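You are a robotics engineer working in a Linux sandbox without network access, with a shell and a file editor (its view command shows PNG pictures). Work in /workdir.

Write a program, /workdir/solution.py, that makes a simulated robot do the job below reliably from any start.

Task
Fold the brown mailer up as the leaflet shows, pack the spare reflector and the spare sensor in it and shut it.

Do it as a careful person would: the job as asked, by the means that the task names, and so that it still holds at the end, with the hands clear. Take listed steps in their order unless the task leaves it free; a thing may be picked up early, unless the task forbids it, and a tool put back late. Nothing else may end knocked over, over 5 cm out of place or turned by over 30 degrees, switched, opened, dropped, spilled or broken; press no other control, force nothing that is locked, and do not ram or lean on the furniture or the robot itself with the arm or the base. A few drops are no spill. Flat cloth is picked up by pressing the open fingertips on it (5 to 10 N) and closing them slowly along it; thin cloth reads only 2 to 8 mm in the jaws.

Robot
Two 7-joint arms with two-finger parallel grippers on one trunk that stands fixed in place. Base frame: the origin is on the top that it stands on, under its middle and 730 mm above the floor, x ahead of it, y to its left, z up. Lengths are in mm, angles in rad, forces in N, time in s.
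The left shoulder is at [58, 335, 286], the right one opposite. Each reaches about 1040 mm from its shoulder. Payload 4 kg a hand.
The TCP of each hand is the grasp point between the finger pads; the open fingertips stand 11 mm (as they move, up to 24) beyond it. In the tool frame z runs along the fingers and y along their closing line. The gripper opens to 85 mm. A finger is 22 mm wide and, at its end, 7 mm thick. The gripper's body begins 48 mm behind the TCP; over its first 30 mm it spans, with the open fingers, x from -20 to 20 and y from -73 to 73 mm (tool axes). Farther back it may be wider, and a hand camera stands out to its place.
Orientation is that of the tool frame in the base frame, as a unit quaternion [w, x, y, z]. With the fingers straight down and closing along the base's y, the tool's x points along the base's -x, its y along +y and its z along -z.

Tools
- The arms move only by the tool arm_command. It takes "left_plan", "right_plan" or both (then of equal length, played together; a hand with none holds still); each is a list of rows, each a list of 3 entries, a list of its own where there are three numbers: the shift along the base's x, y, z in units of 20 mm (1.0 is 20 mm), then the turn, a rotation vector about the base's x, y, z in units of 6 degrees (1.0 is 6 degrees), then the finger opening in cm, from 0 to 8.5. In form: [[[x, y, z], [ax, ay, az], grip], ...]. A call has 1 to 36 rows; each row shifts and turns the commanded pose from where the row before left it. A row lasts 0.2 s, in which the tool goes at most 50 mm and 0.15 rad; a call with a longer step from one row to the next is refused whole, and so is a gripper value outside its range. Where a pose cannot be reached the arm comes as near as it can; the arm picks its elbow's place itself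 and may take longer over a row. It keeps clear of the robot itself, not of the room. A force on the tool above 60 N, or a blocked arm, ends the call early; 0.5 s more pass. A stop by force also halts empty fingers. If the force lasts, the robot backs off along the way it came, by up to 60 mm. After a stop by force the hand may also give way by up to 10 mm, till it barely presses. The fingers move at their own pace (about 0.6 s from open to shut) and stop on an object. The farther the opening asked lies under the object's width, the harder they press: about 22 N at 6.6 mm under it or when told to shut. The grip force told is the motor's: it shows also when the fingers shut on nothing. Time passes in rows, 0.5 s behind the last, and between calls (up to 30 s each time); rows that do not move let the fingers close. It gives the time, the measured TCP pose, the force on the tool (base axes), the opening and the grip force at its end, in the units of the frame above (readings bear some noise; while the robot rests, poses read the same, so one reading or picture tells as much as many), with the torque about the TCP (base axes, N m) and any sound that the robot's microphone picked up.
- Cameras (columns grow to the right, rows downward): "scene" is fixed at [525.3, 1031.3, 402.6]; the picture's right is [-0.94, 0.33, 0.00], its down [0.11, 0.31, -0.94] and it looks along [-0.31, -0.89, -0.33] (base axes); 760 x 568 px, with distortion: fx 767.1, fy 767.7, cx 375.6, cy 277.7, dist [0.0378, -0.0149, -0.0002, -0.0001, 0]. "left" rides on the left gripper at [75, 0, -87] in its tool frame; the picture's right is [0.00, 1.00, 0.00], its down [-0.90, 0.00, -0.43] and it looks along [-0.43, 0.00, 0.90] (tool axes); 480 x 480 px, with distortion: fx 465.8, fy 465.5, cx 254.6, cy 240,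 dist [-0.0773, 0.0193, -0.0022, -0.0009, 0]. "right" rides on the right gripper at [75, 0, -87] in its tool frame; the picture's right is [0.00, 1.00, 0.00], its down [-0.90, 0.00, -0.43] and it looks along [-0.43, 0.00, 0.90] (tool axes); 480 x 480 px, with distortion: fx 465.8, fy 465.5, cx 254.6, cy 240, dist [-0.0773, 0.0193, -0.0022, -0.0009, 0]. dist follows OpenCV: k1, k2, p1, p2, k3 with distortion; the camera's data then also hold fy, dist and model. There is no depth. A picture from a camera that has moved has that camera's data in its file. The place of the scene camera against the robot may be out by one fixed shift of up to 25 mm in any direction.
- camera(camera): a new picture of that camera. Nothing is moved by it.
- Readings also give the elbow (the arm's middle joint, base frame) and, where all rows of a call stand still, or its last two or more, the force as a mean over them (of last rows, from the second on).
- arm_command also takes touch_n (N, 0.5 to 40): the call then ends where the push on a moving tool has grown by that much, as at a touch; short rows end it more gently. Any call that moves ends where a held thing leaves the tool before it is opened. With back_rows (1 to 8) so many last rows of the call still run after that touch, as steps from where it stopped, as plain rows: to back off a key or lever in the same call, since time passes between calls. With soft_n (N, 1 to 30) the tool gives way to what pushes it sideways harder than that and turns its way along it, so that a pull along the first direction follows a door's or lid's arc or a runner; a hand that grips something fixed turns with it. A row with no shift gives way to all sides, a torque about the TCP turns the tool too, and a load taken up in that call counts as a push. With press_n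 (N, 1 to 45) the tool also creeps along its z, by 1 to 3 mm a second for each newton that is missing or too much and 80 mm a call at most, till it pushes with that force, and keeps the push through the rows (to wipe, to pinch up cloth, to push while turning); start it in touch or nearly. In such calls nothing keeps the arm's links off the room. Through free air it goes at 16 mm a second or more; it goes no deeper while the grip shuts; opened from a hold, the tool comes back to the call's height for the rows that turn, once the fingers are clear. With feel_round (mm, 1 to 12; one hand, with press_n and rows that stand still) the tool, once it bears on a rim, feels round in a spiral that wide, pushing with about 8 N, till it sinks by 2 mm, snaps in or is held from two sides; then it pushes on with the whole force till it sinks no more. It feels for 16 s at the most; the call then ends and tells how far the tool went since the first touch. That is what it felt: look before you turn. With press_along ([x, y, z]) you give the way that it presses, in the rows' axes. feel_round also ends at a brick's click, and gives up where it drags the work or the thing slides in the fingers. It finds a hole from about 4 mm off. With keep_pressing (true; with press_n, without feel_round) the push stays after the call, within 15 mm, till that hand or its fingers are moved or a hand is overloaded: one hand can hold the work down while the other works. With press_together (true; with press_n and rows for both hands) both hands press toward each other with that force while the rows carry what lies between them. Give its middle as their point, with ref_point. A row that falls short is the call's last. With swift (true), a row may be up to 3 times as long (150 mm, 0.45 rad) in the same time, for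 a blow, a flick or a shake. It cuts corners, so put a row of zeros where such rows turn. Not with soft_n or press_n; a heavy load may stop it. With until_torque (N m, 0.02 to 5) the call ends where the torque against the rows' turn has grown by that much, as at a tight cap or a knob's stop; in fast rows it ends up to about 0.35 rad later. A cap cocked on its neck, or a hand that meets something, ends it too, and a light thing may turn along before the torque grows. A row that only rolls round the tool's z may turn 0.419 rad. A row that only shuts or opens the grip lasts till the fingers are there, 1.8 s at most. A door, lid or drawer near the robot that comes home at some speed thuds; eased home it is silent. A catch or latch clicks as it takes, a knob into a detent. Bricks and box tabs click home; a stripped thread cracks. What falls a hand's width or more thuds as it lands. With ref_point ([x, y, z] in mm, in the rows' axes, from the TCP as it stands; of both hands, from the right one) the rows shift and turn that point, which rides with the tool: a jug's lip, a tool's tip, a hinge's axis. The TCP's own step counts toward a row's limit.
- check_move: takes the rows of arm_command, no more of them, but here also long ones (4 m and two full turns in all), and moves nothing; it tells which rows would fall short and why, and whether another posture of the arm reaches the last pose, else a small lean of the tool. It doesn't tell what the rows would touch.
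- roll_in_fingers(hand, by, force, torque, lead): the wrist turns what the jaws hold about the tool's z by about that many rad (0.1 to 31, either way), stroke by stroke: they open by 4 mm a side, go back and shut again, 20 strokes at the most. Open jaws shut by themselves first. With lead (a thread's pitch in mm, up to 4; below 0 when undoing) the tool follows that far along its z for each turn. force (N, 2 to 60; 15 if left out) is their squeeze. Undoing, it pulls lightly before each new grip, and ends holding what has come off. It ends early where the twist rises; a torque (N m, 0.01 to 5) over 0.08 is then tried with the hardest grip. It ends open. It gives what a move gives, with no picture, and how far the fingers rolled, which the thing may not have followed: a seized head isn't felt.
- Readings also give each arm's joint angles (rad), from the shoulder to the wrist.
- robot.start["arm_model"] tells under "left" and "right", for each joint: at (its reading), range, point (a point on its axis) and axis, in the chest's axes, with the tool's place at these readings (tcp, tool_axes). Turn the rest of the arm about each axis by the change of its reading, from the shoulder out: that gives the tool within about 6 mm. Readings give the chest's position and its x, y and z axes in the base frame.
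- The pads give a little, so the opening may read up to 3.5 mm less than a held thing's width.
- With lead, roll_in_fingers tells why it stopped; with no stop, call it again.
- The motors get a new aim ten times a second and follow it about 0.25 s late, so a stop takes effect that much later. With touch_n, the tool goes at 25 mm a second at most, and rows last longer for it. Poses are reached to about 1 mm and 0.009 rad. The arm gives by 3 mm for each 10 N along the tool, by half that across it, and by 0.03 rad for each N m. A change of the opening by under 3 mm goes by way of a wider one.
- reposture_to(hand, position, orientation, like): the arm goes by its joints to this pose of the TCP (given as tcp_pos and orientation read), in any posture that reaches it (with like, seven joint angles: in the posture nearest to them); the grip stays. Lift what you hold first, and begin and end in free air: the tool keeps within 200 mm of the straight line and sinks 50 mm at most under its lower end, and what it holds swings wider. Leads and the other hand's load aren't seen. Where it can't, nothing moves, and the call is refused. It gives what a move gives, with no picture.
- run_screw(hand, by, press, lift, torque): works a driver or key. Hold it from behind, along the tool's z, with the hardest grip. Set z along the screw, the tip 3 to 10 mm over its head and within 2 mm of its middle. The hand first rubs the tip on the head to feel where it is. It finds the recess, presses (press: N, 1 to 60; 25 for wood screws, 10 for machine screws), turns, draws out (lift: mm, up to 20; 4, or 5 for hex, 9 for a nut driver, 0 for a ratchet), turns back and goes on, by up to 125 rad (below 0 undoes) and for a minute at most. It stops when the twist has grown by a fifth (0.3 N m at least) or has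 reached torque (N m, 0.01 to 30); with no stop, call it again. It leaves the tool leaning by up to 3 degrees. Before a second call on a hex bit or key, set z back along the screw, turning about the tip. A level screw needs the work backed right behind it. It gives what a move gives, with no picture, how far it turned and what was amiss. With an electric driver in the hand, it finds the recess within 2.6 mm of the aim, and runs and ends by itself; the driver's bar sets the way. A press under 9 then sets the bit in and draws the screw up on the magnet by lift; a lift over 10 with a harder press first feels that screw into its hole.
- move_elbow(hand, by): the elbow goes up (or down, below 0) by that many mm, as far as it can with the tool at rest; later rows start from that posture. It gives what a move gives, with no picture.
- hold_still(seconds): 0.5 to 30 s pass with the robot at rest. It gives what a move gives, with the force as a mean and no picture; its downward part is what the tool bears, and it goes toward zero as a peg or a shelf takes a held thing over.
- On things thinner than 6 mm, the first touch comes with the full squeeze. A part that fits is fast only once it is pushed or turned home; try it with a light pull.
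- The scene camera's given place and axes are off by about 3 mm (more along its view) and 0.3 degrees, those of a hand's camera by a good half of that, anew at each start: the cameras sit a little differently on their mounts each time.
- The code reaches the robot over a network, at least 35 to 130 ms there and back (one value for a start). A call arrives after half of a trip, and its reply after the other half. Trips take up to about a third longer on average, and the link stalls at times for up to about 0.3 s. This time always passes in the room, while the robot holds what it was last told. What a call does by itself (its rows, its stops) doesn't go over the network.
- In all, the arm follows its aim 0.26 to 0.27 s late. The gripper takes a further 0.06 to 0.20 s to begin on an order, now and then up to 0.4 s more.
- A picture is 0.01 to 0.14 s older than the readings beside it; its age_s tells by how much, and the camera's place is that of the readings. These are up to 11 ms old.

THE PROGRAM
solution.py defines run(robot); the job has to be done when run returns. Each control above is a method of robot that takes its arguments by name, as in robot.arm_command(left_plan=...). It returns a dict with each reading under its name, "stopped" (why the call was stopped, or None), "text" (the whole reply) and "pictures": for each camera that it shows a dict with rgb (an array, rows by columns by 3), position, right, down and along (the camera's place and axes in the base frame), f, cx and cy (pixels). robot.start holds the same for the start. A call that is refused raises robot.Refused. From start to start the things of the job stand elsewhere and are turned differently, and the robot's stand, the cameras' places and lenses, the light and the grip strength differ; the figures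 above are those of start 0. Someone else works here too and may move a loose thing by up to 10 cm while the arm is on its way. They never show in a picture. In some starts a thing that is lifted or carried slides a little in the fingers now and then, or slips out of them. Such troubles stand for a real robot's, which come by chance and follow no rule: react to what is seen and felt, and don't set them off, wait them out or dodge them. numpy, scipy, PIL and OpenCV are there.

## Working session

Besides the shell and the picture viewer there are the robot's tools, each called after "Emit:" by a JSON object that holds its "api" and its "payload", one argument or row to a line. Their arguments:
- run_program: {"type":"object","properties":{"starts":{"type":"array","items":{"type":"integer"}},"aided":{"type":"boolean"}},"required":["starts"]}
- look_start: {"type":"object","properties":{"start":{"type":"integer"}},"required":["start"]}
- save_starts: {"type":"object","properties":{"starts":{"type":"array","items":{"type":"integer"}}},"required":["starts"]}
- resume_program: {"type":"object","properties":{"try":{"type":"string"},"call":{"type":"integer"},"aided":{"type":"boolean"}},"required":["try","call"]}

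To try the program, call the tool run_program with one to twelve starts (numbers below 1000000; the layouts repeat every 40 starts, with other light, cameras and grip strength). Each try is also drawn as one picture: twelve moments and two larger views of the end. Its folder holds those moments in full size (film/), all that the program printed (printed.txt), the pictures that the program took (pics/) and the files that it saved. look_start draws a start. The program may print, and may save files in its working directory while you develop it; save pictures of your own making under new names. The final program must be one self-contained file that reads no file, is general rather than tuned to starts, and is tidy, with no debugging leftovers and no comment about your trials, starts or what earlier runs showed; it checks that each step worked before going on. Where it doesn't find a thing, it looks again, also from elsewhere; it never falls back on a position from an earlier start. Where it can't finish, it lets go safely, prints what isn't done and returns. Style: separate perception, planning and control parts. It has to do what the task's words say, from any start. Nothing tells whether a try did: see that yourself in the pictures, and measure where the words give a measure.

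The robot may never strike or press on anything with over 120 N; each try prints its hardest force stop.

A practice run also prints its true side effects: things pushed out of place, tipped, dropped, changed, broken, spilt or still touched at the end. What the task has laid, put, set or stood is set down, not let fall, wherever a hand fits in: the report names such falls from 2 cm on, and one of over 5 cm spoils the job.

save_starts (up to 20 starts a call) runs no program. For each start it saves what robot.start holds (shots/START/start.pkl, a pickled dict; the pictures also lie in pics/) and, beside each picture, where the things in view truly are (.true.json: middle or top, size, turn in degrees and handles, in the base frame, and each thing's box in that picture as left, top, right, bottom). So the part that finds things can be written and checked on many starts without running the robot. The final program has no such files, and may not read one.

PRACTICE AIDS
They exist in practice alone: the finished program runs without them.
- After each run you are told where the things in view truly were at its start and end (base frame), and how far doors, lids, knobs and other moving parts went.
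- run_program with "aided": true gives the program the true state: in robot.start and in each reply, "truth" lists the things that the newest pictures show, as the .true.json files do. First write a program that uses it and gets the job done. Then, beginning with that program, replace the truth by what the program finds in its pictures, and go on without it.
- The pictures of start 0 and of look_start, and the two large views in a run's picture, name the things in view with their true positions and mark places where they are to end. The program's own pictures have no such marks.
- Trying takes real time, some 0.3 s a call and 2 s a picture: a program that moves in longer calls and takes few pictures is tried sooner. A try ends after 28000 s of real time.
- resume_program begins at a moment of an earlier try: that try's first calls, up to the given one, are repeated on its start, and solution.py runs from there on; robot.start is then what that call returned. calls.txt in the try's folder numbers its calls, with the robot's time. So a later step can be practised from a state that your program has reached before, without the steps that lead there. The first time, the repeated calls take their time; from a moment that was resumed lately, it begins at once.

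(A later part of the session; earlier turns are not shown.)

```bash
cd /workdir; cat mk.sh L.sh
```

```text
#!/bin/bash
# mk.sh files... : build solution.py from dev parts
cd /workdir; cat dev/base.py dev/lib.py "$@" > solution.py
#!/bin/bash
d=$(ls -d /workdir/runs/* | tail -${2:-1} | head -1); echo $d; cat $d/log.txt | tail -${1:-100}
```

```bash
cd /workdir; cat dev/base.py dev/lib.py
```

```text
import numpy as np, cv2, pickle
from scipy.spatial.transform import Rotation as Rot
np.set_printoptions(precision=1, suppress=True, linewidth=200)
A=np.array; rad=np.radians
EZ=A([0,0,1.])
def unit(v):
    v=np.asarray(v,float); return v/np.linalg.norm(v)
def q2R(q): return Rot.from_quat([q[1],q[2],q[3],q[0]]).as_matrix()
def R2q(R):
    q=Rot.from_matrix(R).as_quat(); return [float(q[3]),float(q[0]),float(q[1]),float(q[2])]
def rv(v): return Rot.from_rotvec(v).as_matrix()
def lg(R): return Rot.from_matrix(R).as_rotvec()
def frame(z,x):
    z=unit(z); x=np.asarray(x,float); x=unit(x-z*(x@z)); return np.column_stack([x,np.cross(z,x),z])
def campose(pos,target,up):
    al=unit(np.array(target,float)-pos); up=np.array(up,float); dn=-unit(up-al*(up@al))
    x=-0.902*dn-0.432*al; z=-0.432*dn+0.902*al
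    R=frame(z,x); return np.array(pos,float)-R@[75,0,-87],R
def tipz(w): return 11+np.sqrt(57.5**2-(w/2-5.5)**2)-44
SH={'front wall':'F','back wall':'B','lid':'Lid','tuck flap':'T','left front ear':'lfe','right front ear':'rfe','left back ear':'lbe','right back ear':'rbe','left outer wall':'lO','left wall top':'lT','left inner wall':'lI','right outer wall':'rO','right wall top':'rT','right inner wall':'rI','left lid wing':'lW','right lid wing':'rW'}
LOG=open('log.txt','w')
def log(*a): print(*a,file=LOG,flush=True)
class Bot:
    def __init__(s,robot):
        s.r=robot; s.last=robot.start; s.T={}
        s.g={h:float(np.clip(robot.start[h+'_opening'],0,85)) for h in('left','right')}
        s.c={h:s.pose(h) for h in('left','right')}
        s.note(robot.start)
    def note(s,r):
        s.seen=[t['name'] for t in r.get('truth',[])]
        for t in r.get('truth',[]): s.T[t['name']]=t
    def pose(s,h): return np.array(s.last[h+'_tcp_pos']),q2R(s.last[h+'_orientation'])
    def F(s,h): return A(s.last[h+'_contact_force'])
    def box(s):
        t=s.T['brown mailer']; O=A(t['centre']); O[2]=0
        y=rad(t['yaw'])
        return O,rv([0,0,y])
    def state(s):
        t=s.T['brown mailer']
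        return f"box {t['centre'][0]:.0f},{t['centre'][1]:.0f},{t['centre'][2]:.0f} {t['yaw']:.0f} t{t['tilt']} "+' '.join(f"{v}={s.T['brown mailer '+k]['now']:.0f}" for k,v in SH.items() if 'brown mailer '+k in s.seen and abs(s.T['brown mailer '+k]['now'])>0.5)
    def shot(s,c='scene'):
        r=s.r.camera(camera=c); s.note(r); return r['pictures'][c]
    def move(s,v=45,w=0.14,tag='',quiet=False,**kw):
        """left=/right= lists of (p,R,g)"""
        W={h:kw.pop(h) for h in('left','right') if h in kw}
        N=max(len(x) for x in W.values()); rows={h:[] for h in W}; done=[]; full={h:[] for h in W}
        for i in range(N):
            seg={}
            for h,L in W.items():
                p,R,g=L[min(i,len(L)-1)]; p0,R0=s.c[h]
                p=p0 if p is None else A(p,float); R=R0 if R is None else R; g=s.g[h] if g is None else g
                seg[h]=(p-p0,lg(R@R0.T),g); s.c[h]=(p,R); s.g[h]=g; full[h].append((p,R,g))
            n=int(max(1,max(max(np.ceil(np.linalg.norm(d)/v),np.ceil(np.linalg.norm(t)/w)) for d,t,g in seg.values())))
            for h,(d,t,g) in seg.items(): rows[h]+=[[list(d/n/20),list(np.degrees(t)/n/6),g/10]]*n
            done+=[i]*n
        n=len(next(iter(rows.values())))
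        for i in range(0,n,36):
            s.last=s.r.arm_command(**{h+'_plan':rows[h][i:i+36] for h in W},**kw); s.note(s.last)
            if s.last['stopped']: break
        if (not quiet or s.last['stopped']) and 'left the tool' not in (s.last['stopped'] or ''):
            o=tag
            for h in W:
                p,R=s.pose(h); f=lambda v:','.join(f'{x:.0f}' for x in v); o+=f" {h[0]} p{f(p)} e{f(p-s.c[h][0])} F{f(s.F(h))} g{s.last[h+'_opening']:.0f}"+(f" j7={s.last[h+'_joint angles'][6]}" if abs(s.last[h+'_joint angles'][6])>2.6 else '')
            log(o,'|',s.state() if 'brown mailer' in s.T else '',s.last['stopped'] or '',*[l[:200] for l in s.last['text'].split('\n') if 'reach' in l or 'sound' in l or 'heard' in l or 'click' in l])
        if s.last['stopped'] or 'press_n' in kw or 'soft_n' in kw or 'out of reach' in s.last['text']:
            end={h:s.c[h] for h in W}
            for h in W: s.c[h]=s.pose(h)
            if s.last['stopped'] and 'left the tool' in s.last['stopped']:
                k=done[min(n-1,i+int(s.last['stopped'].split('row ')[1].split()[0].strip(':'))-1)]; s.move(v=v,w=w,quiet=quiet,tag=tag,**{h:full[h][k:] for h in W})
        return s.last
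    def go(s,h,p=None,R=None,g=None,**kw): return s.move(**{h:[(p,R,g)]},**kw)
EX=A([1.,0,0]); EY=A([0,1.,0])
def Rz(a): return rv(EZ*rad(a))
def tool(az,fwd=0,side=0):
    """fingers down, camera side toward azimuth az; wrist leaned toward +x by fwd and +y by side"""
    return rv(A([-rad(side),rad(fwd),0]))@frame(-EZ,Rz(az)@EX)
def corners(w,which=(1,-1)):
    t=tipz(w); c=[]
    for s in which:
        for x in (1,-1):
            c+=[(x*10.5,s*(w/2+6.5),t),(x*10.5,s*(w/2+.5),t),(x*11,s*(w/2+7),t-1),(x*11,s*(w/2),t-1),(x*8,s*(w/2+13),t-6.5)]
    return A(c)
def tipc(R,w): return R[:,2]*tipz(w)
def sup(R,w,d): return ((corners(w)@R.T-tipc(R,w))@d).max()
def stand(R,w,p):
    """TCP with the tips' middle over p and lowest corner at p's height"""
    return A(p,float)+EZ*sup(R,w,-EZ)-tipc(R,w)
def push(R,H,e0,n0,a,r,w=0):
    """closed tip on the outer face of a panel hinged at H (flat dir e0, folds toward n0), folded by a"""
    a=rad(a); e=e0*np.cos(a)+n0*np.sin(a); n=n0*np.cos(a)-e0*np.sin(a)
    return H+e*r-n*(1.5+sup(R,w,n))-tipc(R,w)
class Dev(Bot):
    def fix(s):
        s.O,s.M=s.box(); s.U,s.V=s.M[:,0],s.M[:,1]; s.W=s.M@Rz(-90)
    def P(s,u,v,z): return s.O+s.M@[u,v,z]
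    def R(s,az,fwd=0,side=0): return s.W@tool(az,fwd,side)
    def az(s,h,R=None):
        R=s.c[h][1] if R is None else R
        z=R[:,2]; x=rv(lg_to(z,-EZ))@R[:,0]; return np.degrees(np.arctan2(x[1],x[0]))
    def travel(s,h,p,R,g=None,z=None,**kw):
        """up, over (turning the way that the last joint allows), down"""
        p0,R0=s.c[h]; z=max(p0[2],p[2]) if z is None else z
        a0,a1=s.az(h),s.az(h,R); j=s.last[h+'_joint angles'][6]
        base=A([60,330 if h=='left' else -330]); b=lambda p,R:np.degrees(np.arctan2(*((p-309.5*R[:,2])[:2]-base)[::-1]))
        wrap=lambda a:(a+180)%360-180
        r0=wrap(a0-b(p0,R0)); r1=wrap(a1-b(p,R))
        d=r1-r0+b(p,R)-b(p0,R0)
        T0=lg_to(-EZ,R0[:,2]); T1=lg_to(-EZ,R[:,2]); n=int(abs(d)//60)+1
        L=[([p0[0],p0[1],z],R0,None)]
        for k in np.linspace(0,1,n+1)[1:]:
            q=p0+(p-p0)*k; q[2]=z; L.append((q,rv(T0+(T1-T0)*k)@tool(a0+d*k),g))
        L.append((p,R,g)); L+=[(p,R,g)]*3
        s.move(**{h:L},quiet=True,**kw)
        if not s.last['stopped']: s.c[h]=s.pose(h)
    def hold(s,h,p,R,w=85,depth=12,z=None):
        s.travel(h,stand(R,w,p+EZ*8),R,w,z=z)
        s.go(h,stand(R,w,p-EZ*depth),v=5,tag='hold')
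    def up(s,h,dz=60): s.go(h,s.c[h][0]+EZ*dz,quiet=True)
    def lift(s,h,R,H,e0,L,pre=11,z=None):
        """first pass: friction-lift the free edge of a flat panel a little; H hinge point at z=1.5"""
        def F(d,zz): 
            q=H+e0*(d+7); q[2]=zz; return stand(R,0,q)
        s.travel(h,F(L+7,5),R,0,z=z)
        W=[(F(L+7,-1.2),R,0),(F(L+1,-1.2),R,0),(F(L-5,-1.2),R,0),(F(L-pre,-1.2),R,0),(F(L-pre,-1.2),R,0)]
        W+=[(F(L*np.cos(rad(a))-pre,L*np.sin(rad(a))-3),R,0) for a in (15,30,42)]
        s.move(**{h:W},v=20,tag='lift')
        s.move(**{h:[(F(L+3,22),R,0),(F(L+16,14),R,0),(F(L+16,2),R,0)]},v=12,tag='rel')
    def rise(s,h,R,H,e0,L,top=80,R2=None,dbg=False):
        """second pass: from below the lifted edge"""
        R2=R if R2 is None else R2
        def F(a,pre,under,R):
            q=H+e0*(L*np.cos(rad(a))+1.5*np.sin(rad(a))+13-pre); q[2]=max(1,1.5+L*np.sin(rad(a))-under); return (stand(R,0,q),R,0)
        W=[F(10,8,12,R),F(20,8,12,R),F(32,8,14,R),F(45,6,17,R),F(57,3,20,R),F(68,0,20,R),F(80,0,20,R)]
        if dbg:
            for w in W: s.move(**{h:[w]},v=12,tag='rise')
        else: s.move(**{h:W},v=12,tag='rise')
def edge(R,H,e0,a,L,under=20):
    """closed finger's side against the free edge of a rising panel"""
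    q=H+e0*(L*np.cos(rad(a))+1.5*np.sin(rad(a))+13); q[2]=max(2,1.5+L*np.sin(rad(a))-under); return stand(R,0,q)
def lg_to(a,b):
    c=np.cross(a,b); n=np.linalg.norm(c)
    return c*0 if n<1e-9 else c/n*np.arctan2(n,a@b)
HAND={1:'left',-1:'right'}
```

```bash
cd /workdir; cat dev/s1.py dev/s2.py dev/m.py
```

```text
def holder(b,s,z=150): b.hold(HAND[-s],b.P(-s*85,56,3),b.R(-s*78),z=z)
def carry(b):
    b.shot(); b.fix()
    b.travel('left',A([450,250,250.]),tool(-90))
    b.hold('right',b.P(0,35,3),b.R(180),z=200); b.fix(); h='left'; R=b.R(-90); H=b.P(40,-66.5,1.5)
    b.lift(h,R,H,-b.V,63,z=150); b.rise(h,R,H,-b.V,63)
    b.move(left=[(edge(R,H,-b.V,a,66),R,0) for a in (68,55,40,25)],v=12,tag='rel'); b.fix()
    R=b.R(-90,20)
    def G(a,r,w): return (b.P(40,-66.5-r*np.cos(rad(a)),1.5+r*np.sin(rad(a)))-tipc(R,w),R,w)
    p,_,_=G(48,38,60); b.travel(h,p-R[:,2]*35,R,60,z=100)
    b.move(left=[G(48,38,60),G(58,38,40),G(66,38,20),G(70,38,0)]+[(None,None,0)]*3,v=8,tag='pinch')
    b.up('right',30); b.fix()
    O=A([280,0,0.]); M=Rz(90); p,R0=b.c[h]
    b.go(h,O+M@b.M.T@(p-b.O),M@b.M.T@R0,v=8,w=0.03,tag='carry'); b.fix()
    b.hold('right',b.P(-15,50,3),b.R(180,-10),z=60); R=b.c[h][1]; b.move(left=[(None,None,60)]*3+[(b.c[h][0]-R[:,2]*35+b.V*-15,R,60)],tag='open'); b.fix()
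def overfold(b):
    h='left'; R=b.R(-90); H=b.P(35,-66.5,1.5); R2=b.R(-90,20,5)
    b.travel(h,edge(R,H,-b.V,25,72),R,0,z=110)
    b.move(left=[(edge(R,H,-b.V,a,63),R,0) for a in (40,55,68,80)]+[(push(R,H,-b.V,EZ,a,48),R,0) for a in (95,110)]+[(push(R2,H,-b.V,EZ,a,52),R2,0) for a in (125,140)],v=8,tag='140')
    for a in (160,175,181):
        b.go(h,push(R2,H,-b.V,EZ,min(a,175),52)-EZ*max(0,a-175)*.9,v=3,tag=str(a))
    b.move(left=[(push(R2,H,-b.V,EZ,a,52),R2,0) for a in (165,150,135,120,100,85)]+[(stand(R2,0,b.P(35,-100,52)),R2,0)],v=8,tag='rest')
def frontear(b,s):
    b.fix(); h=HAND[s]; R=b.R(0,10); H=b.P(s*104.5,-66.5,32)
    b.travel(h,push(R,H,s*b.U,b.V,-65,45),R,0,z=130)
    b.move(**{h:[(push(R,H,s*b.U,b.V,a,45),R,0) for a in list(range(-40,161,20))+[175]]},v=10,tag='175')
    b.move(**{h:[(push(R,H,s*b.U,b.V,a,45),R,0) for a in (160,140,120,100,80,65)]},v=10,tag='rest')
def backear(b,s):
    b.fix(); h=HAND[s]; R=b.R(0,25); H=b.P(s*104.5,98,1.5)
    b.lift(h,R,H,s*b.U,62.5,pre=9,z=130); b.rise(h,R,H,s*b.U,62.5)
    b.move(**{h:[(push(R,H,s*b.U,EZ,a,46),R,0) for a in (95,110,125,140,155,166,175)]},v=8,tag='175')
    b.move(**{h:[(push(R,H,s*b.U,EZ,a,46),R,0) for a in (160,140,120,100,85)]+[(stand(R,0,b.P(s*140,98,46)),R,0)]},v=10,tag='rest')
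def chain(b,s):
    b.fix(); h=HAND[s]; R=b.R(0,12); H=b.P(s*176,15,1.5)
    b.lift(h,R,H,s*b.U,63,z=130); b.rise(h,R,H,s*b.U,63)
    b.move(**{h:[(edge(R,H,s*b.U,a,66),R,0) for a in (68,55,40,20)]},v=12,tag='rel')
def swap(b,s):
    b.travel(HAND[-s],b.P(-s*230,-120,170),b.R(0),z=170); b.travel(HAND[s],b.P(s*230,-120,170),b.R(0),z=170); b.fix(); holder(b,s)
def ang(b,n): return b.T['brown mailer '+n]['now']
SN={1:'right',-1:'left'}
def sidehold(b,s,z=150): b.hold(HAND[s],b.P(s*140,-15,3),b.R(s*78),w=60,z=z)
def earpose(b,s,t,a,bb,lean,dz=0):
    t=rad(t); return b.P(s*104.5,66.5+a*np.cos(t)-bb*np.sin(t),1.5+a*np.sin(t)+bb*np.cos(t)+dz),b.R(180,lean)
def grab(b,sides,t,a,bb,l):
    for s in sides:
        p,R=earpose(b,s,t,a,bb,l); b.travel(HAND[s],p-R[:,2]*45,R,45,z=max(120,b.c[HAND[s]][0][2]))
    b.move(**{HAND[s]:[(*earpose(b,s,t,a,bb,l),45)]+[(None,None,0)]*4 for s in sides},v=15,tag='pinch')
def stroke(b,sides,t0,t1,a,bb,l0,dz):
    T=np.linspace(t0,t1,9)[1:]
    for TT in (T,):
        b.move(**{HAND[s]:[(*earpose(b,s,t,a,bb,l0+t-t0,-dz*(t-t0)/(t1-t0)),0) for t in TT] for s in sides},v=8,tag='stroke')
def letgo(b,s):
    h=HAND[s]; p,R=b.c[h]; b.move(**{h:[(p,R,40)]*3+[(p-R[:,2]*45+EZ*15,R,40)]},tag='open')
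def raiseback(b,s):
    """the hand of side -s ends holding"""
    b.fix(); grab(b,(1,-1),0,25,54,0); O=b.O.copy(); M=b.M.copy()
    def at(x,t,dz):
        b.O=A([x,0,0.]); b.M=Rz(90); b.W=np.eye(3); return {HAND[k]:(*earpose(b,k,t,25,54,t,-dz),0) for k in (1,-1)}
    for L in ([(380,0,0)],[(380,8,0),(380,16,0)],[(375,24,.5),(345,32,1)],[(310,40,1),(280,48,1.5)]):
        Q=[at(*x) for x in L]; b.move(**{h:[q[h] for q in Q] for h in Q[0]},v=12,tag='slide')
    for k in (-s,s): letgo(b,k); grab(b,(k,),46,50,45,-3)
    stroke(b,(1,-1),46,89,50,45,-3,2.5); letgo(b,s)
def one(b,R,w,s,q,n):
    """TCP with the finger nearer the box's middle touching the plane (q,n) from n's side"""
    k=-s*np.sign(R[:,1]@b.U); C=corners(w,(k,))@R.T; m=R@A([0,k*(w/2+3.5),tipz(w)])
    return q+n*((C-m)@-n).max()-m
def roll(b,s,v=30,dbg=True):
    b.fix(); h=HAND[s]; R=b.R(0,17); U=s*b.U
    d=lambda a:U*np.cos(rad(a))+EZ*np.sin(rad(a))
    def E(o,i,gap=0):
        q=b.P(s*108,v,1.5)+70*d(o)+62*d(o+i)+U*(13+gap); q[2]=max(4,q[2]-25)
        return (stand(R,0,q),R,0)
    def F(o,t,i,r,w=0):
        q=b.P(s*108,v,1.5)+63*d(o)+7*d(o+t)+r*d(o+t+i); n=d(o+t+i-90)
        return (one(b,R,w,s,q+n*1.5,n),R,w)
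    T=lambda u,z:(stand(R,0,b.P(s*u,v,z)),R,0)
    def run(W,tag,v):
        if dbg:
            for x in W: b.move(**{h:[x]},v=v,tag=tag)
        else: b.move(**{h:W},v=v,tag=tag)
    b.travel(h,E(0,25,8)[0],R,0,z=130)
    b.move(**{h:[E(0,35),E(2,50),E(10,60),E(18,68)]+[F(o,10,62,36) for o in (30,45,60,75,90)]},v=8,tag='pass1')
    b.move(**{h:[F(75,7,52,36),F(60,4,40,36),F(52,2,36,34)]},v=8,tag='back')
    b.move(**{h:[F(58,3,40,20),F(66,4,44,8),F(80,4,44,7)]},v=6,tag='slide')
    run([T(108,80),T(104,77),T(101,74),T(99,70),T(99,66),T(100,63),T(102,60),T(103,58)],'crease',2)
    b.move(**{h:[T(103,70),T(125,80),T(160,80),(None,None,50),(None,None,50)]},v=8,tag='off')
    b.move(**{h:[F(42,42,30,35,50),F(60,50,40,35,50),F(75,58,46,35,50),F(90,66,52,35,50)]},v=8,quiet=True)
    b.move(**{h:[F(90,75,60,36,38),F(90,85,65,38,30),F(90,90,75,42,22),F(90,90,84,46,15)]},v=4,tag='roll')
    def at(tilt,z,w,du=0):
        R=b.R(0,17,-s*tilt); return (stand(R,9,b.P(s*(104.5+du),v,z)),R,w)
    b.move(**{h:[at(0,8,12)]+[at(0,8,0)]*3+[at(3,7,0,.5),at(6,7,0,1)]+[(None,None,0)]*2},v=3,tag='tilt')
    b.move(**{h:[at(0,7,0),at(0,7,24),at(0,7,24),at(0,7,24)]},v=3,tag='open')
    R=b.R(0,12); top=lambda z,w=0:(stand(R,0,b.P(s*104,10,z)),R,w)
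    b.move(**{h:[top(78,24),top(78),top(78),top(78),top(68)]},v=20,quiet=True)
    b.move(**{h:[top(58),top(58),top(58)]},v=2,tag='click'); b.move(**{h:[top(78)]},tag='up')
def wallhold(b,s,v=25):
    b.fix(); h=HAND[s]; R=b.R(0,15); p=stand(R,9,b.P(s*104.5,v,20))
    b.travel(h,p+EZ*60,R,40); b.move(**{h:[(p,R,40)]+[(p,R,0)]*4+[(p-EZ*2.5,R,0)]},v=20,tag='wallhold')
def run(robot):
    b=Dev(robot); carry(b); overfold(b)
    for s in (1,-1): swap(b,s); frontear(b,s); backear(b,s); chain(b,s)
    b.travel('right',b.P(-220,20,170),b.R(180),z=170); b.travel('left',b.P(200,20,170),b.R(180),z=170)
    raiseback(b,1); b.travel('left',b.P(260,0,170),b.R(0,17),z=170); roll(b,1); wallhold(b,1)
    letgo(b,-1); b.travel('right',b.P(-260,0,170),b.R(0,17),z=170); roll(b,-1); b.shot()
```

```bash
cd /workdir; ./L.sh 75; cat runs/032_start14/calls.txt | sed -n 60,125p | cut -c1-110; ls runs/032_start14 runs/032_start14/film
```

```text
/workdir/runs/032_start14
160 l p315,37,51 e8,1,7 F8,6,16 g0 | box 280,-1,2 90 t0 F=148 lfe=-30 rfe=-30 
175 l p310,37,41 e6,1,9 F6,5,19 g0 | box 280,-1,2 90 t0 F=161 lfe=-76 rfe=-76 
181 l p309,37,40 e6,1,13 F5,6,33 g0 | box 280,-1,2 90 t0 F=162 lfe=-79 rfe=-79 
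rest l p390,36,77 e2,0,-1 F0,0,0 g0 | box 280,-1,2 90 t0 F=89 lfe=-39 rfe=-39 
hold r p223,-86,13 e-0,-0,11 F-4,-0,36 g86 | box 279,-1,2 90 t0 F=89 lfe=-39 rfe=-39 
175 l p332,58,56 e-1,-1,-0 F-1,1,-1 g0 | box 279,-1,2 90 t0 F=82 lfe=-39 rfe=171 
rest l p316,136,56 e-0,-1,1 F0,-0,1 g0 | box 279,-1,2 90 t0 F=82 rfe=88 
lift l p190,152,68 e-1,5,3 F1,6,5 g0 | box 278,-1,2 91 t0 rfe=88 rbe=43 
rel l p191,190,30 e-0,1,1 F-0,0,0 g0 | box 278,-1,2 91 t0 lfe=-39 rbe=17 
rise l p191,130,72 e0,1,2 F-0,1,1 g0 | box 279,-1,2 91 t0 rfe=88 rbe=78 
175 l p192,59,36 e1,1,2 F0,0,2 g0 | box 279,-1,2 91 t0 rfe=88 rbe=172 
rest l p192,141,74 e0,2,2 F-0,1,0 g0 | box 279,-1,2 91 t0 rfe=88 rbe=89 
lift l p263,224,67 e-2,6,2 F2,15,11 g0 | box 278,-2,2 91 t0 lfe=-39 rfe=88 rbe=89 rT=10 rI=32 
rel l p262,262,27 e-2,2,-1 F0,-0,0 g0 | box 278,-2,2 91 t0 F=82 lfe=-39 rI=11 
rise l p263,202,69 e-3,1,-0 F0,2,1 g0 | box 278,-2,2 91 t0 lfe=-39 rfe=88 rbe=89 rO=1 rT=12 rI=65 
rel l p261,252,30 e-3,1,1 F0,0,1 g0 | box 278,-2,2 91 t0 F=82 lfe=-39 rfe=88 rO=1 rT=1 rI=30 
hold l p220,82,13 e-1,1,11 F-3,2,34 g86 | box 279,-1,2 90 t0 F=82 lfe=-39 rfe=88 rbe=83 rT=1 rI=30 
175 r p332,-61,54 e-1,1,-2 F-0,-0,-0 g0 | box 279,-1,2 90 t0 F=78 lfe=168 rfe=88 rbe=83 rT=1 rI=30 
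rest r p315,-138,53 e-0,1,-3 F-1,-0,-1 g0 | box 279,-1,2 90 t0 F=78 lfe=86 rfe=88 rbe=83 rT=1 rI=30 
lift r p188,-154,68 e-3,-4,2 F-0,-11,9 g0 | box 278,0,2 90 t0 rfe=88 lbe=43 rbe=83 rT=1 rI=30 
rel r p190,-191,29 e-1,-0,1 F0,1,-0 g0 | box 278,0,2 90 t0 rfe=88 lbe=17 rbe=83 rT=1 rI=30 
rise r p191,-131,69 e-0,-0,-0 F0,-1,0 g0 | box 278,0,2 90 t0 lfe=86 rfe=88 lbe=79 rbe=83 rT=1 rI=30 
175 r p190,-61,36 e-1,-1,2 F-2,-1,4 g0 | box 278,0,2 90 t0 lfe=86 rfe=88 lbe=172 rbe=83 rT=1 rI=30 
rest r p191,-141,73 e-0,-0,0 F0,0,1 g0 | box 278,0,2 90 t0 lfe=86 rfe=88 lbe=89 rbe=83 rT=1 rI=30 
lift r p267,-224,68 e-1,-5,3 F3,-15,10 g0 | box 278,1,2 90 t0 lfe=86 rfe=88 lbe=89 rbe=83 lT=10 lI=34 rT=1 rI=30 
rel r p266,-262,29 e-2,-0,1 F0,-0,1 g0 | box 278,1,2 90 t0 F=78 rfe=88 rbe=83 lI=12 rT=1 rI=30 
rise r p267,-203,71 e-1,-1,1 F-0,-2,1 g0 | box 278,1,2 90 t0 lfe=86 rfe=88 lbe=89 rbe=83 lO=1 lT=13 lI=65 rT=1 rI=30 
rel r p266,-252,30 e-2,-1,-0 F-1,0,0 g0 | box 278,1,2 90 t0 F=78 lfe=86 rfe=88 rbe=83 lO=1 lT=1 lI=30 rT=1 rI=30 
pinch l p185,105,56 e-2,-0,1 F0,2,1 g3 r p187,-104,54 e0,-0,-1 F0,-3,0 g3 | box 278,1,2 90 t0 lfe=86 rfe=88 lbe=91 rbe=90 lO=1 lT=1 lI=30 rT=1 
slide l p287,105,56 e-2,0,1 F-1,5,2 g3 r p289,-104,54 e0,1,-1 F0,-4,2 g3 | box 380,1,2 90 t0 lfe=86 rfe=88 lbe=91 rbe=91 lO=1 lT=1 lI=30 rT=1 
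slide l p304,104,61 e-1,-0,1 F1,4,4 g3 r p306,-104,59 e1,0,-1 F-1,-4,-0 g3 | box 382,1,2 90 t0 B=15 lfe=86 rfe=88 lbe=91 rbe=91 lT=1 lI=30 rT=1 
slide l p287,105,62 e1,0,2 F3,4,7 g3 j7=2.677 r p289,-104,60 e3,0,-0 F1,-5,3 g3 | box 349,1,2 90 t0 B=31 lfe=86 rfe=88 lbe=91 rbe=91 lT=1 lI=30 rT=1 
slide l p239,105,58 e2,1,3 F3,3,10 g3 j7=2.733 r p240,-104,56 e3,1,1 F2,-3,6 g3 | box 284,1,2 90 t0 B=47 lfe=86 rfe=88 lbe=91 rbe=91 lT=1 lI=30 rT=1 rI=30 
open r p271,-102,100 e0,3,-0 F0,-0,-0 g40 | box 284,1,2 90 t0 B=47 lfe=86 rfe=88 lbe=89 rbe=91 lT=1 lI=30 rT=1 rI=30 
pinch r p210,-105,69 e-1,-0,-0 F-0,-1,-0 g3 | box 284,1,2 90 t0 B=46 lfe=86 rfe=88 lbe=90 rbe=91 lT=1 rT=1 rI=30 
open l p270,103,100 e-1,-1,0 F0,1,-0 g40 j7=2.709 | box 285,1,2 90 t0 B=46 lfe=86 rfe=88 lbe=90 rbe=89 lT=1 rT=1 rI=30 
pinch l p210,104,69 e-1,-0,1 F1,1,-1 g3 | box 285,0,2 90 t0 B=46 lfe=86 rfe=88 lbe=90 rbe=91 lT=1 rT=1 
stroke l p258,104,55 e1,-0,6 F-0,3,13 g3 r p257,-105,56 e-0,-1,6 F1,-1,13 g3 | box 284,-1,2 90 t0 lfe=86 rfe=88 lbe=91 rbe=90 lT=1 lI=30 rT=1 rI=29 
open l p288,105,99 e1,0,0 F0,0,0 g40 | box 284,-1,2 90 t0 B=90 lfe=86 rfe=88 lbe=91 rbe=89 lT=1 lI=30 rT=1 
pass1 l p261,76,111 e-0,-1,0 F0,1,2 g0 | box 284,-1,2 89 t0 lfe=86 rfe=91 lbe=91 rbe=90 lT=1 rO=90 rT=11 rI=58 
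back l p262,165,112 e0,0,-2 F1,1,-1 g0 | box 284,-1,2 89 t0 B=90 lfe=86 lbe=91 rbe=89 lT=1 lI=30 rO=52 rT=2 rI=34 
slide l p261,123,103 e0,-0,-1 F0,2,1 g0 | box 284,-1,2 89 t0 lfe=86 rfe=88 lbe=91 rbe=89 lT=1 lI=30 rO=80 rT=4 rI=38 
crease l p262,106,106 e1,-1,-0 F0,1,0 g0 | box 285,-2,2 89 t0 lfe=86 rfe=90 lbe=91 rbe=90 lT=1 lI=30 rO=90 rT=4 rI=36 
crease l p262,103,104 e1,-0,0 F2,2,4 g0 | box 285,-2,2 89 t0 lfe=86 rfe=90 lbe=92 rbe=90 lT=1 lI=30 rO=90 rT=8 rI=44 
crease l p262,101,101 e1,1,1 F1,4,6 g0 | box 285,-2,2 89 t0 lfe=86 rfe=91 lbe=92 rbe=92 lT=1 lI=30 rO=90 rT=12 rI=53 
crease l p262,98,99 e1,0,3 F1,4,9 g0 | box 285,-2,2 89 t0 lfe=86 rfe=92 lbe=92 rbe=98 lT=1 lI=30 rO=91 rT=22 rI=58 
crease l p262,96,96 e1,-2,4 F-1,1,13 g0 | box 285,-2,2 89 t0 lfe=86 rfe=94 lbe=92 rbe=100 lT=1 lI=30 rO=91 rT=40 rI=55 
crease l p262,95,94 e1,-4,5 F0,-1,18 g0 | box 285,-2,2 89 t0 lfe=86 rfe=95 lbe=92 rbe=90 lT=1 lI=30 rO=90 rT=54 rI=50 
crease l p262,97,94 e1,-4,8 F-2,-2,22 g0 | box 285,-2,2 89 t0 lfe=86 rfe=93 lbe=92 rbe=90 lT=1 lI=30 rO=89 rT=56 rI=49 
crease l p262,98,94 e1,-4,10 F-4,-0,28 g0 | box 285,-2,2 89 t0 lfe=86 rfe=92 lbe=92 rbe=90 lT=1 lI=30 rO=88 rT=57 rI=49 
off l p262,158,105 e1,-1,-1 F0,2,1 g50 | box 285,-2,2 89 t0 lfe=86 rfe=88 lbe=92 rbe=89 lT=1 lI=30 rO=60 rT=32 rI=34 
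roll l p262,100,49 e1,-1,7 F-1,1,18 g19 | box 285,-2,2 89 t0 B=90 lfe=86 rfe=90 lbe=92 rbe=90 lT=1 rO=90 rT=53 rI=114 
tilt l p262,103,40 e1,1,5 F-0,9,18 g12 | box 285,-2,2 89 t0 lfe=86 rfe=90 lbe=92 rbe=90 lT=1 lI=30 rO=90 rT=60 rI=120 
open l p262,102,32 e0,-2,-1 F0,-1,-0 g25 | box 285,-2,2 89 t0 B=90 lfe=86 rfe=90 lbe=92 rbe=90 lT=1 rO=90 rT=54 rI=116 
click l p280,99,92 e1,-4,8 F-4,-2,22 g0 | box 286,-1,2 88 t0 lfe=86 rfe=94 lbe=92 rbe=89 lO=1 lT=1 lI=30 rO=54 rT=37 rI=82 
up l p280,102,103 e1,-0,-1 F-0,-0,-0 g0 | box 286,-1,2 88 t0 lfe=86 rfe=88 lbe=92 rbe=89 lO=1 lT=1 lI=30 rO=51 rT=35 rI=74 
wallhold l p271,104,45 e-0,-0,1 F-0,0,6 g3 | box 287,-3,2 87 t0 lfe=86 rfe=89 lbe=93 rbe=89 lT=1 lI=30 rO=14 rT=64 rI=107 
open r p286,-105,100 e-1,-1,1 F-0,0,-0 g40 | box 287,-3,2 87 t0 B=92 lfe=86 rfe=89 lbe=91 rbe=89 lT=1 rO=14 rT=64 rI=107 
pass1 r p262,-79,110 e2,0,-1 F-1,-2,3 g0 | box 287,-1,2 87 t0 Lid=-1 rfe=90 lbe=90 rbe=90 lO=85 lT=11 lI=66 rO=16 rT=64 rI=107 lW=-3 
back r p256,-167,113 e0,-0,-1 F-0,-0,-0 g0 | box 287,-1,2 87 t0 B=92 rfe=90 lbe=89 rbe=90 lO=50 lT=2 lI=38 rO=16 rT=64 rI=107 lW=-2 
slide r p258,-126,103 e0,0,-1 F0,-1,1 g0 | box 287,-1,2 87 t0 lfe=88 rfe=90 lbe=89 rbe=90 lO=77 lT=5 lI=45 rO=16 rT=64 rI=107 lW=-2 
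crease r p259,-110,104 e1,-1,-2 F0,-3,1 g0 | box 288,-1,2 88 t0 lfe=89 rfe=90 lbe=90 rbe=90 lO=87 lT=4 lI=42 rO=16 rT=64 rI=107 lW=-4 
crease r p260,-106,104 e1,-1,0 F-1,-2,4 g0 | box 288,-1,2 88 t0 lfe=90 rfe=90 lbe=90 rbe=90 lO=90 lT=4 lI=44 rO=16 rT=64 rI=107 lW=-4 
crease r p260,-103,102 e1,-1,2 F0,-4,7 g0 | box 288,-1,2 88 t0 lfe=90 rfe=90 lbe=90 rbe=90 lO=90 lT=8 lI=52 rO=16 rT=64 rI=107 lW=-4 
crease r p260,-101,100 e1,-1,3 F-1,-5,11 g0 | box 288,-1,2 88 t0 lfe=90 rfe=90 lbe=90 rbe=90 lO=90 lT=14 lI=63 rO=16 rT=64 rI=107 lW=-3 
crease r p260,-100,97 e1,1,5 F-2,-3,18 g0 | box 288,-1,2 88 t0 lfe=90 rfe=90 lbe=90 rbe=90 lO=90 lT=27 lI=66 rO=16 rT=64 rI=107 lW=-3 
crease r p260,-99,96 e1,3,6 F-4,1,20 g0 | box 288,-1,2 88 t0 lfe=90 rfe=90 lbe=90 rbe=90 lO=90 lT=42 lI=62 rO=16 rT=64 rI=107 lW=-3 
crease r p260,-101,91 e1,2,5 F-2,2,15 g0 | box 288,-1,2 88 t0 lfe=89 rfe=90 lbe=90 rbe=90 lO=86 lT=81 lI=45 rO=16 rT=64 rI=107 lW=-1 
crease r p260,-101,91 e1,3,6 F-2,2,20 g0 | box 288,-1,2 88 t0 lfe=89 rfe=90 lbe=90 rbe=90 lO=86 lT=82 lI=43 rO=16 rT=64 rI=107 lW=-1 
off r p256,-160,105 e1,1,-1 F1,-0,-1 g50 | box 288,-1,2 88 t0 lfe=86 rfe=90 lbe=89 rbe=90 lO=51 lT=42 lI=36 rO=16 rT=64 rI=107 lW=-2 
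roll r p260,-102,45 e1,1,3 F-1,3,11 g17 | box 288,-1,2 88 t0 lfe=90 rfe=90 lbe=90 rbe=90 lO=89 lT=76 lI=95 rO=16 rT=64 rI=107 lW=-2 
tilt r p260,-105,41 e2,-0,6 F-2,-3,18 g12 | box 288,-2,2 88 t0 lfe=90 rfe=90 lbe=90 rbe=90 lO=90 lT=75 lI=105 rO=16 rT=64 rI=107 lW=-2 
open r p260,-106,32 e1,1,-1 F0,-0,-0 g24 | box 288,-2,2 88 t0 lfe=90 rfe=90 lbe=90 rbe=90 lO=90 lT=75 lI=104 rO=16 rT=64 rI=107 lW=-1 
click r p278,-105,92 e1,1,8 F-3,-1,23 g0 | box 288,-2,2 88 t0 lfe=90 rfe=90 lbe=90 rbe=90 lO=90 lT=83 lI=96 rO=16 rT=64 rI=107 lW=-1  heard: click, click
up r p276,-106,103 e-1,0,-1 F-1,-1,-0 g0 | box 288,-2,2 88 t0 lfe=90 rfe=90 lbe=90 rbe=90 lO=90 lT=83 lI=96 rO=16 rT=64 rI=107 lW=-1 
60 172.4 s arm_command
61 174.4 s arm_command
62 176.8 s arm_command
63 179.4 s arm_command
64 182.7 s arm_command
65 185.1 s arm_command
66 186.2 s arm_command
67 187.6 s arm_command
68 189.2 s arm_command
69 191.2 s arm_command
70 194.3 s arm_command
71 197.1 s arm_command
72 199.5 s arm_command
73 202.6 s arm_command
74 205.7 s arm_command
75 207.9 s arm_command
76 210.3 s arm_command
77 216.9 s arm_command
78 219.2 s arm_command
79 226.2 s arm_command
80 229.4 s arm_command
81 231.8 s arm_command
82 234.2 s arm_command
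83 235.4 s arm_command
84 236.7 s arm_command
85 237.9 s arm_command
86 238.9 s arm_command
87 239.9 s arm_command
88 240.9 s arm_command
89 241.9 s arm_command
90 245.5 s arm_command
91 249.2 s arm_command
92 252.2 s arm_command
93 255.0 s arm_command
94 256.6 s arm_command
95 259.6 s arm_command
96 261.6 s arm_command
97 262.5 s arm_command
98 264.3 s arm_command
99 266.9 s arm_command
100 269.4 s arm_command
101 276.0 s arm_command
102 278.2 s arm_command
103 285.0 s arm_command
104 288.2 s arm_command
105 290.7 s arm_command
106 293.1 s arm_command
107 294.3 s arm_command
108 295.5 s arm_command
109 296.7 s arm_command
110 297.8 s arm_command
111 298.8 s arm_command
112 299.8 s arm_command
113 300.8 s arm_command
114 304.4 s arm_command
115 308.0 s arm_command
116 310.8 s arm_command
117 313.4 s arm_command
118 315.1 s arm_command
119 317.9 s arm_command
120 319.9 s arm_command
121 320.7 s arm_command
122 320.8 s camera
runs/032_start14:
calls.txt
film
film.png
log.txt
pics
printed.txt
solution.py

runs/032_start14/film:
00_0s.png
01_15s.png
02_33s.png
03_66s.png
04_88s.png
05_109s.png
06_135s.png
07_165s.png
08_197s.png
09_246s.png
10_291s.png
11_321s.png
```

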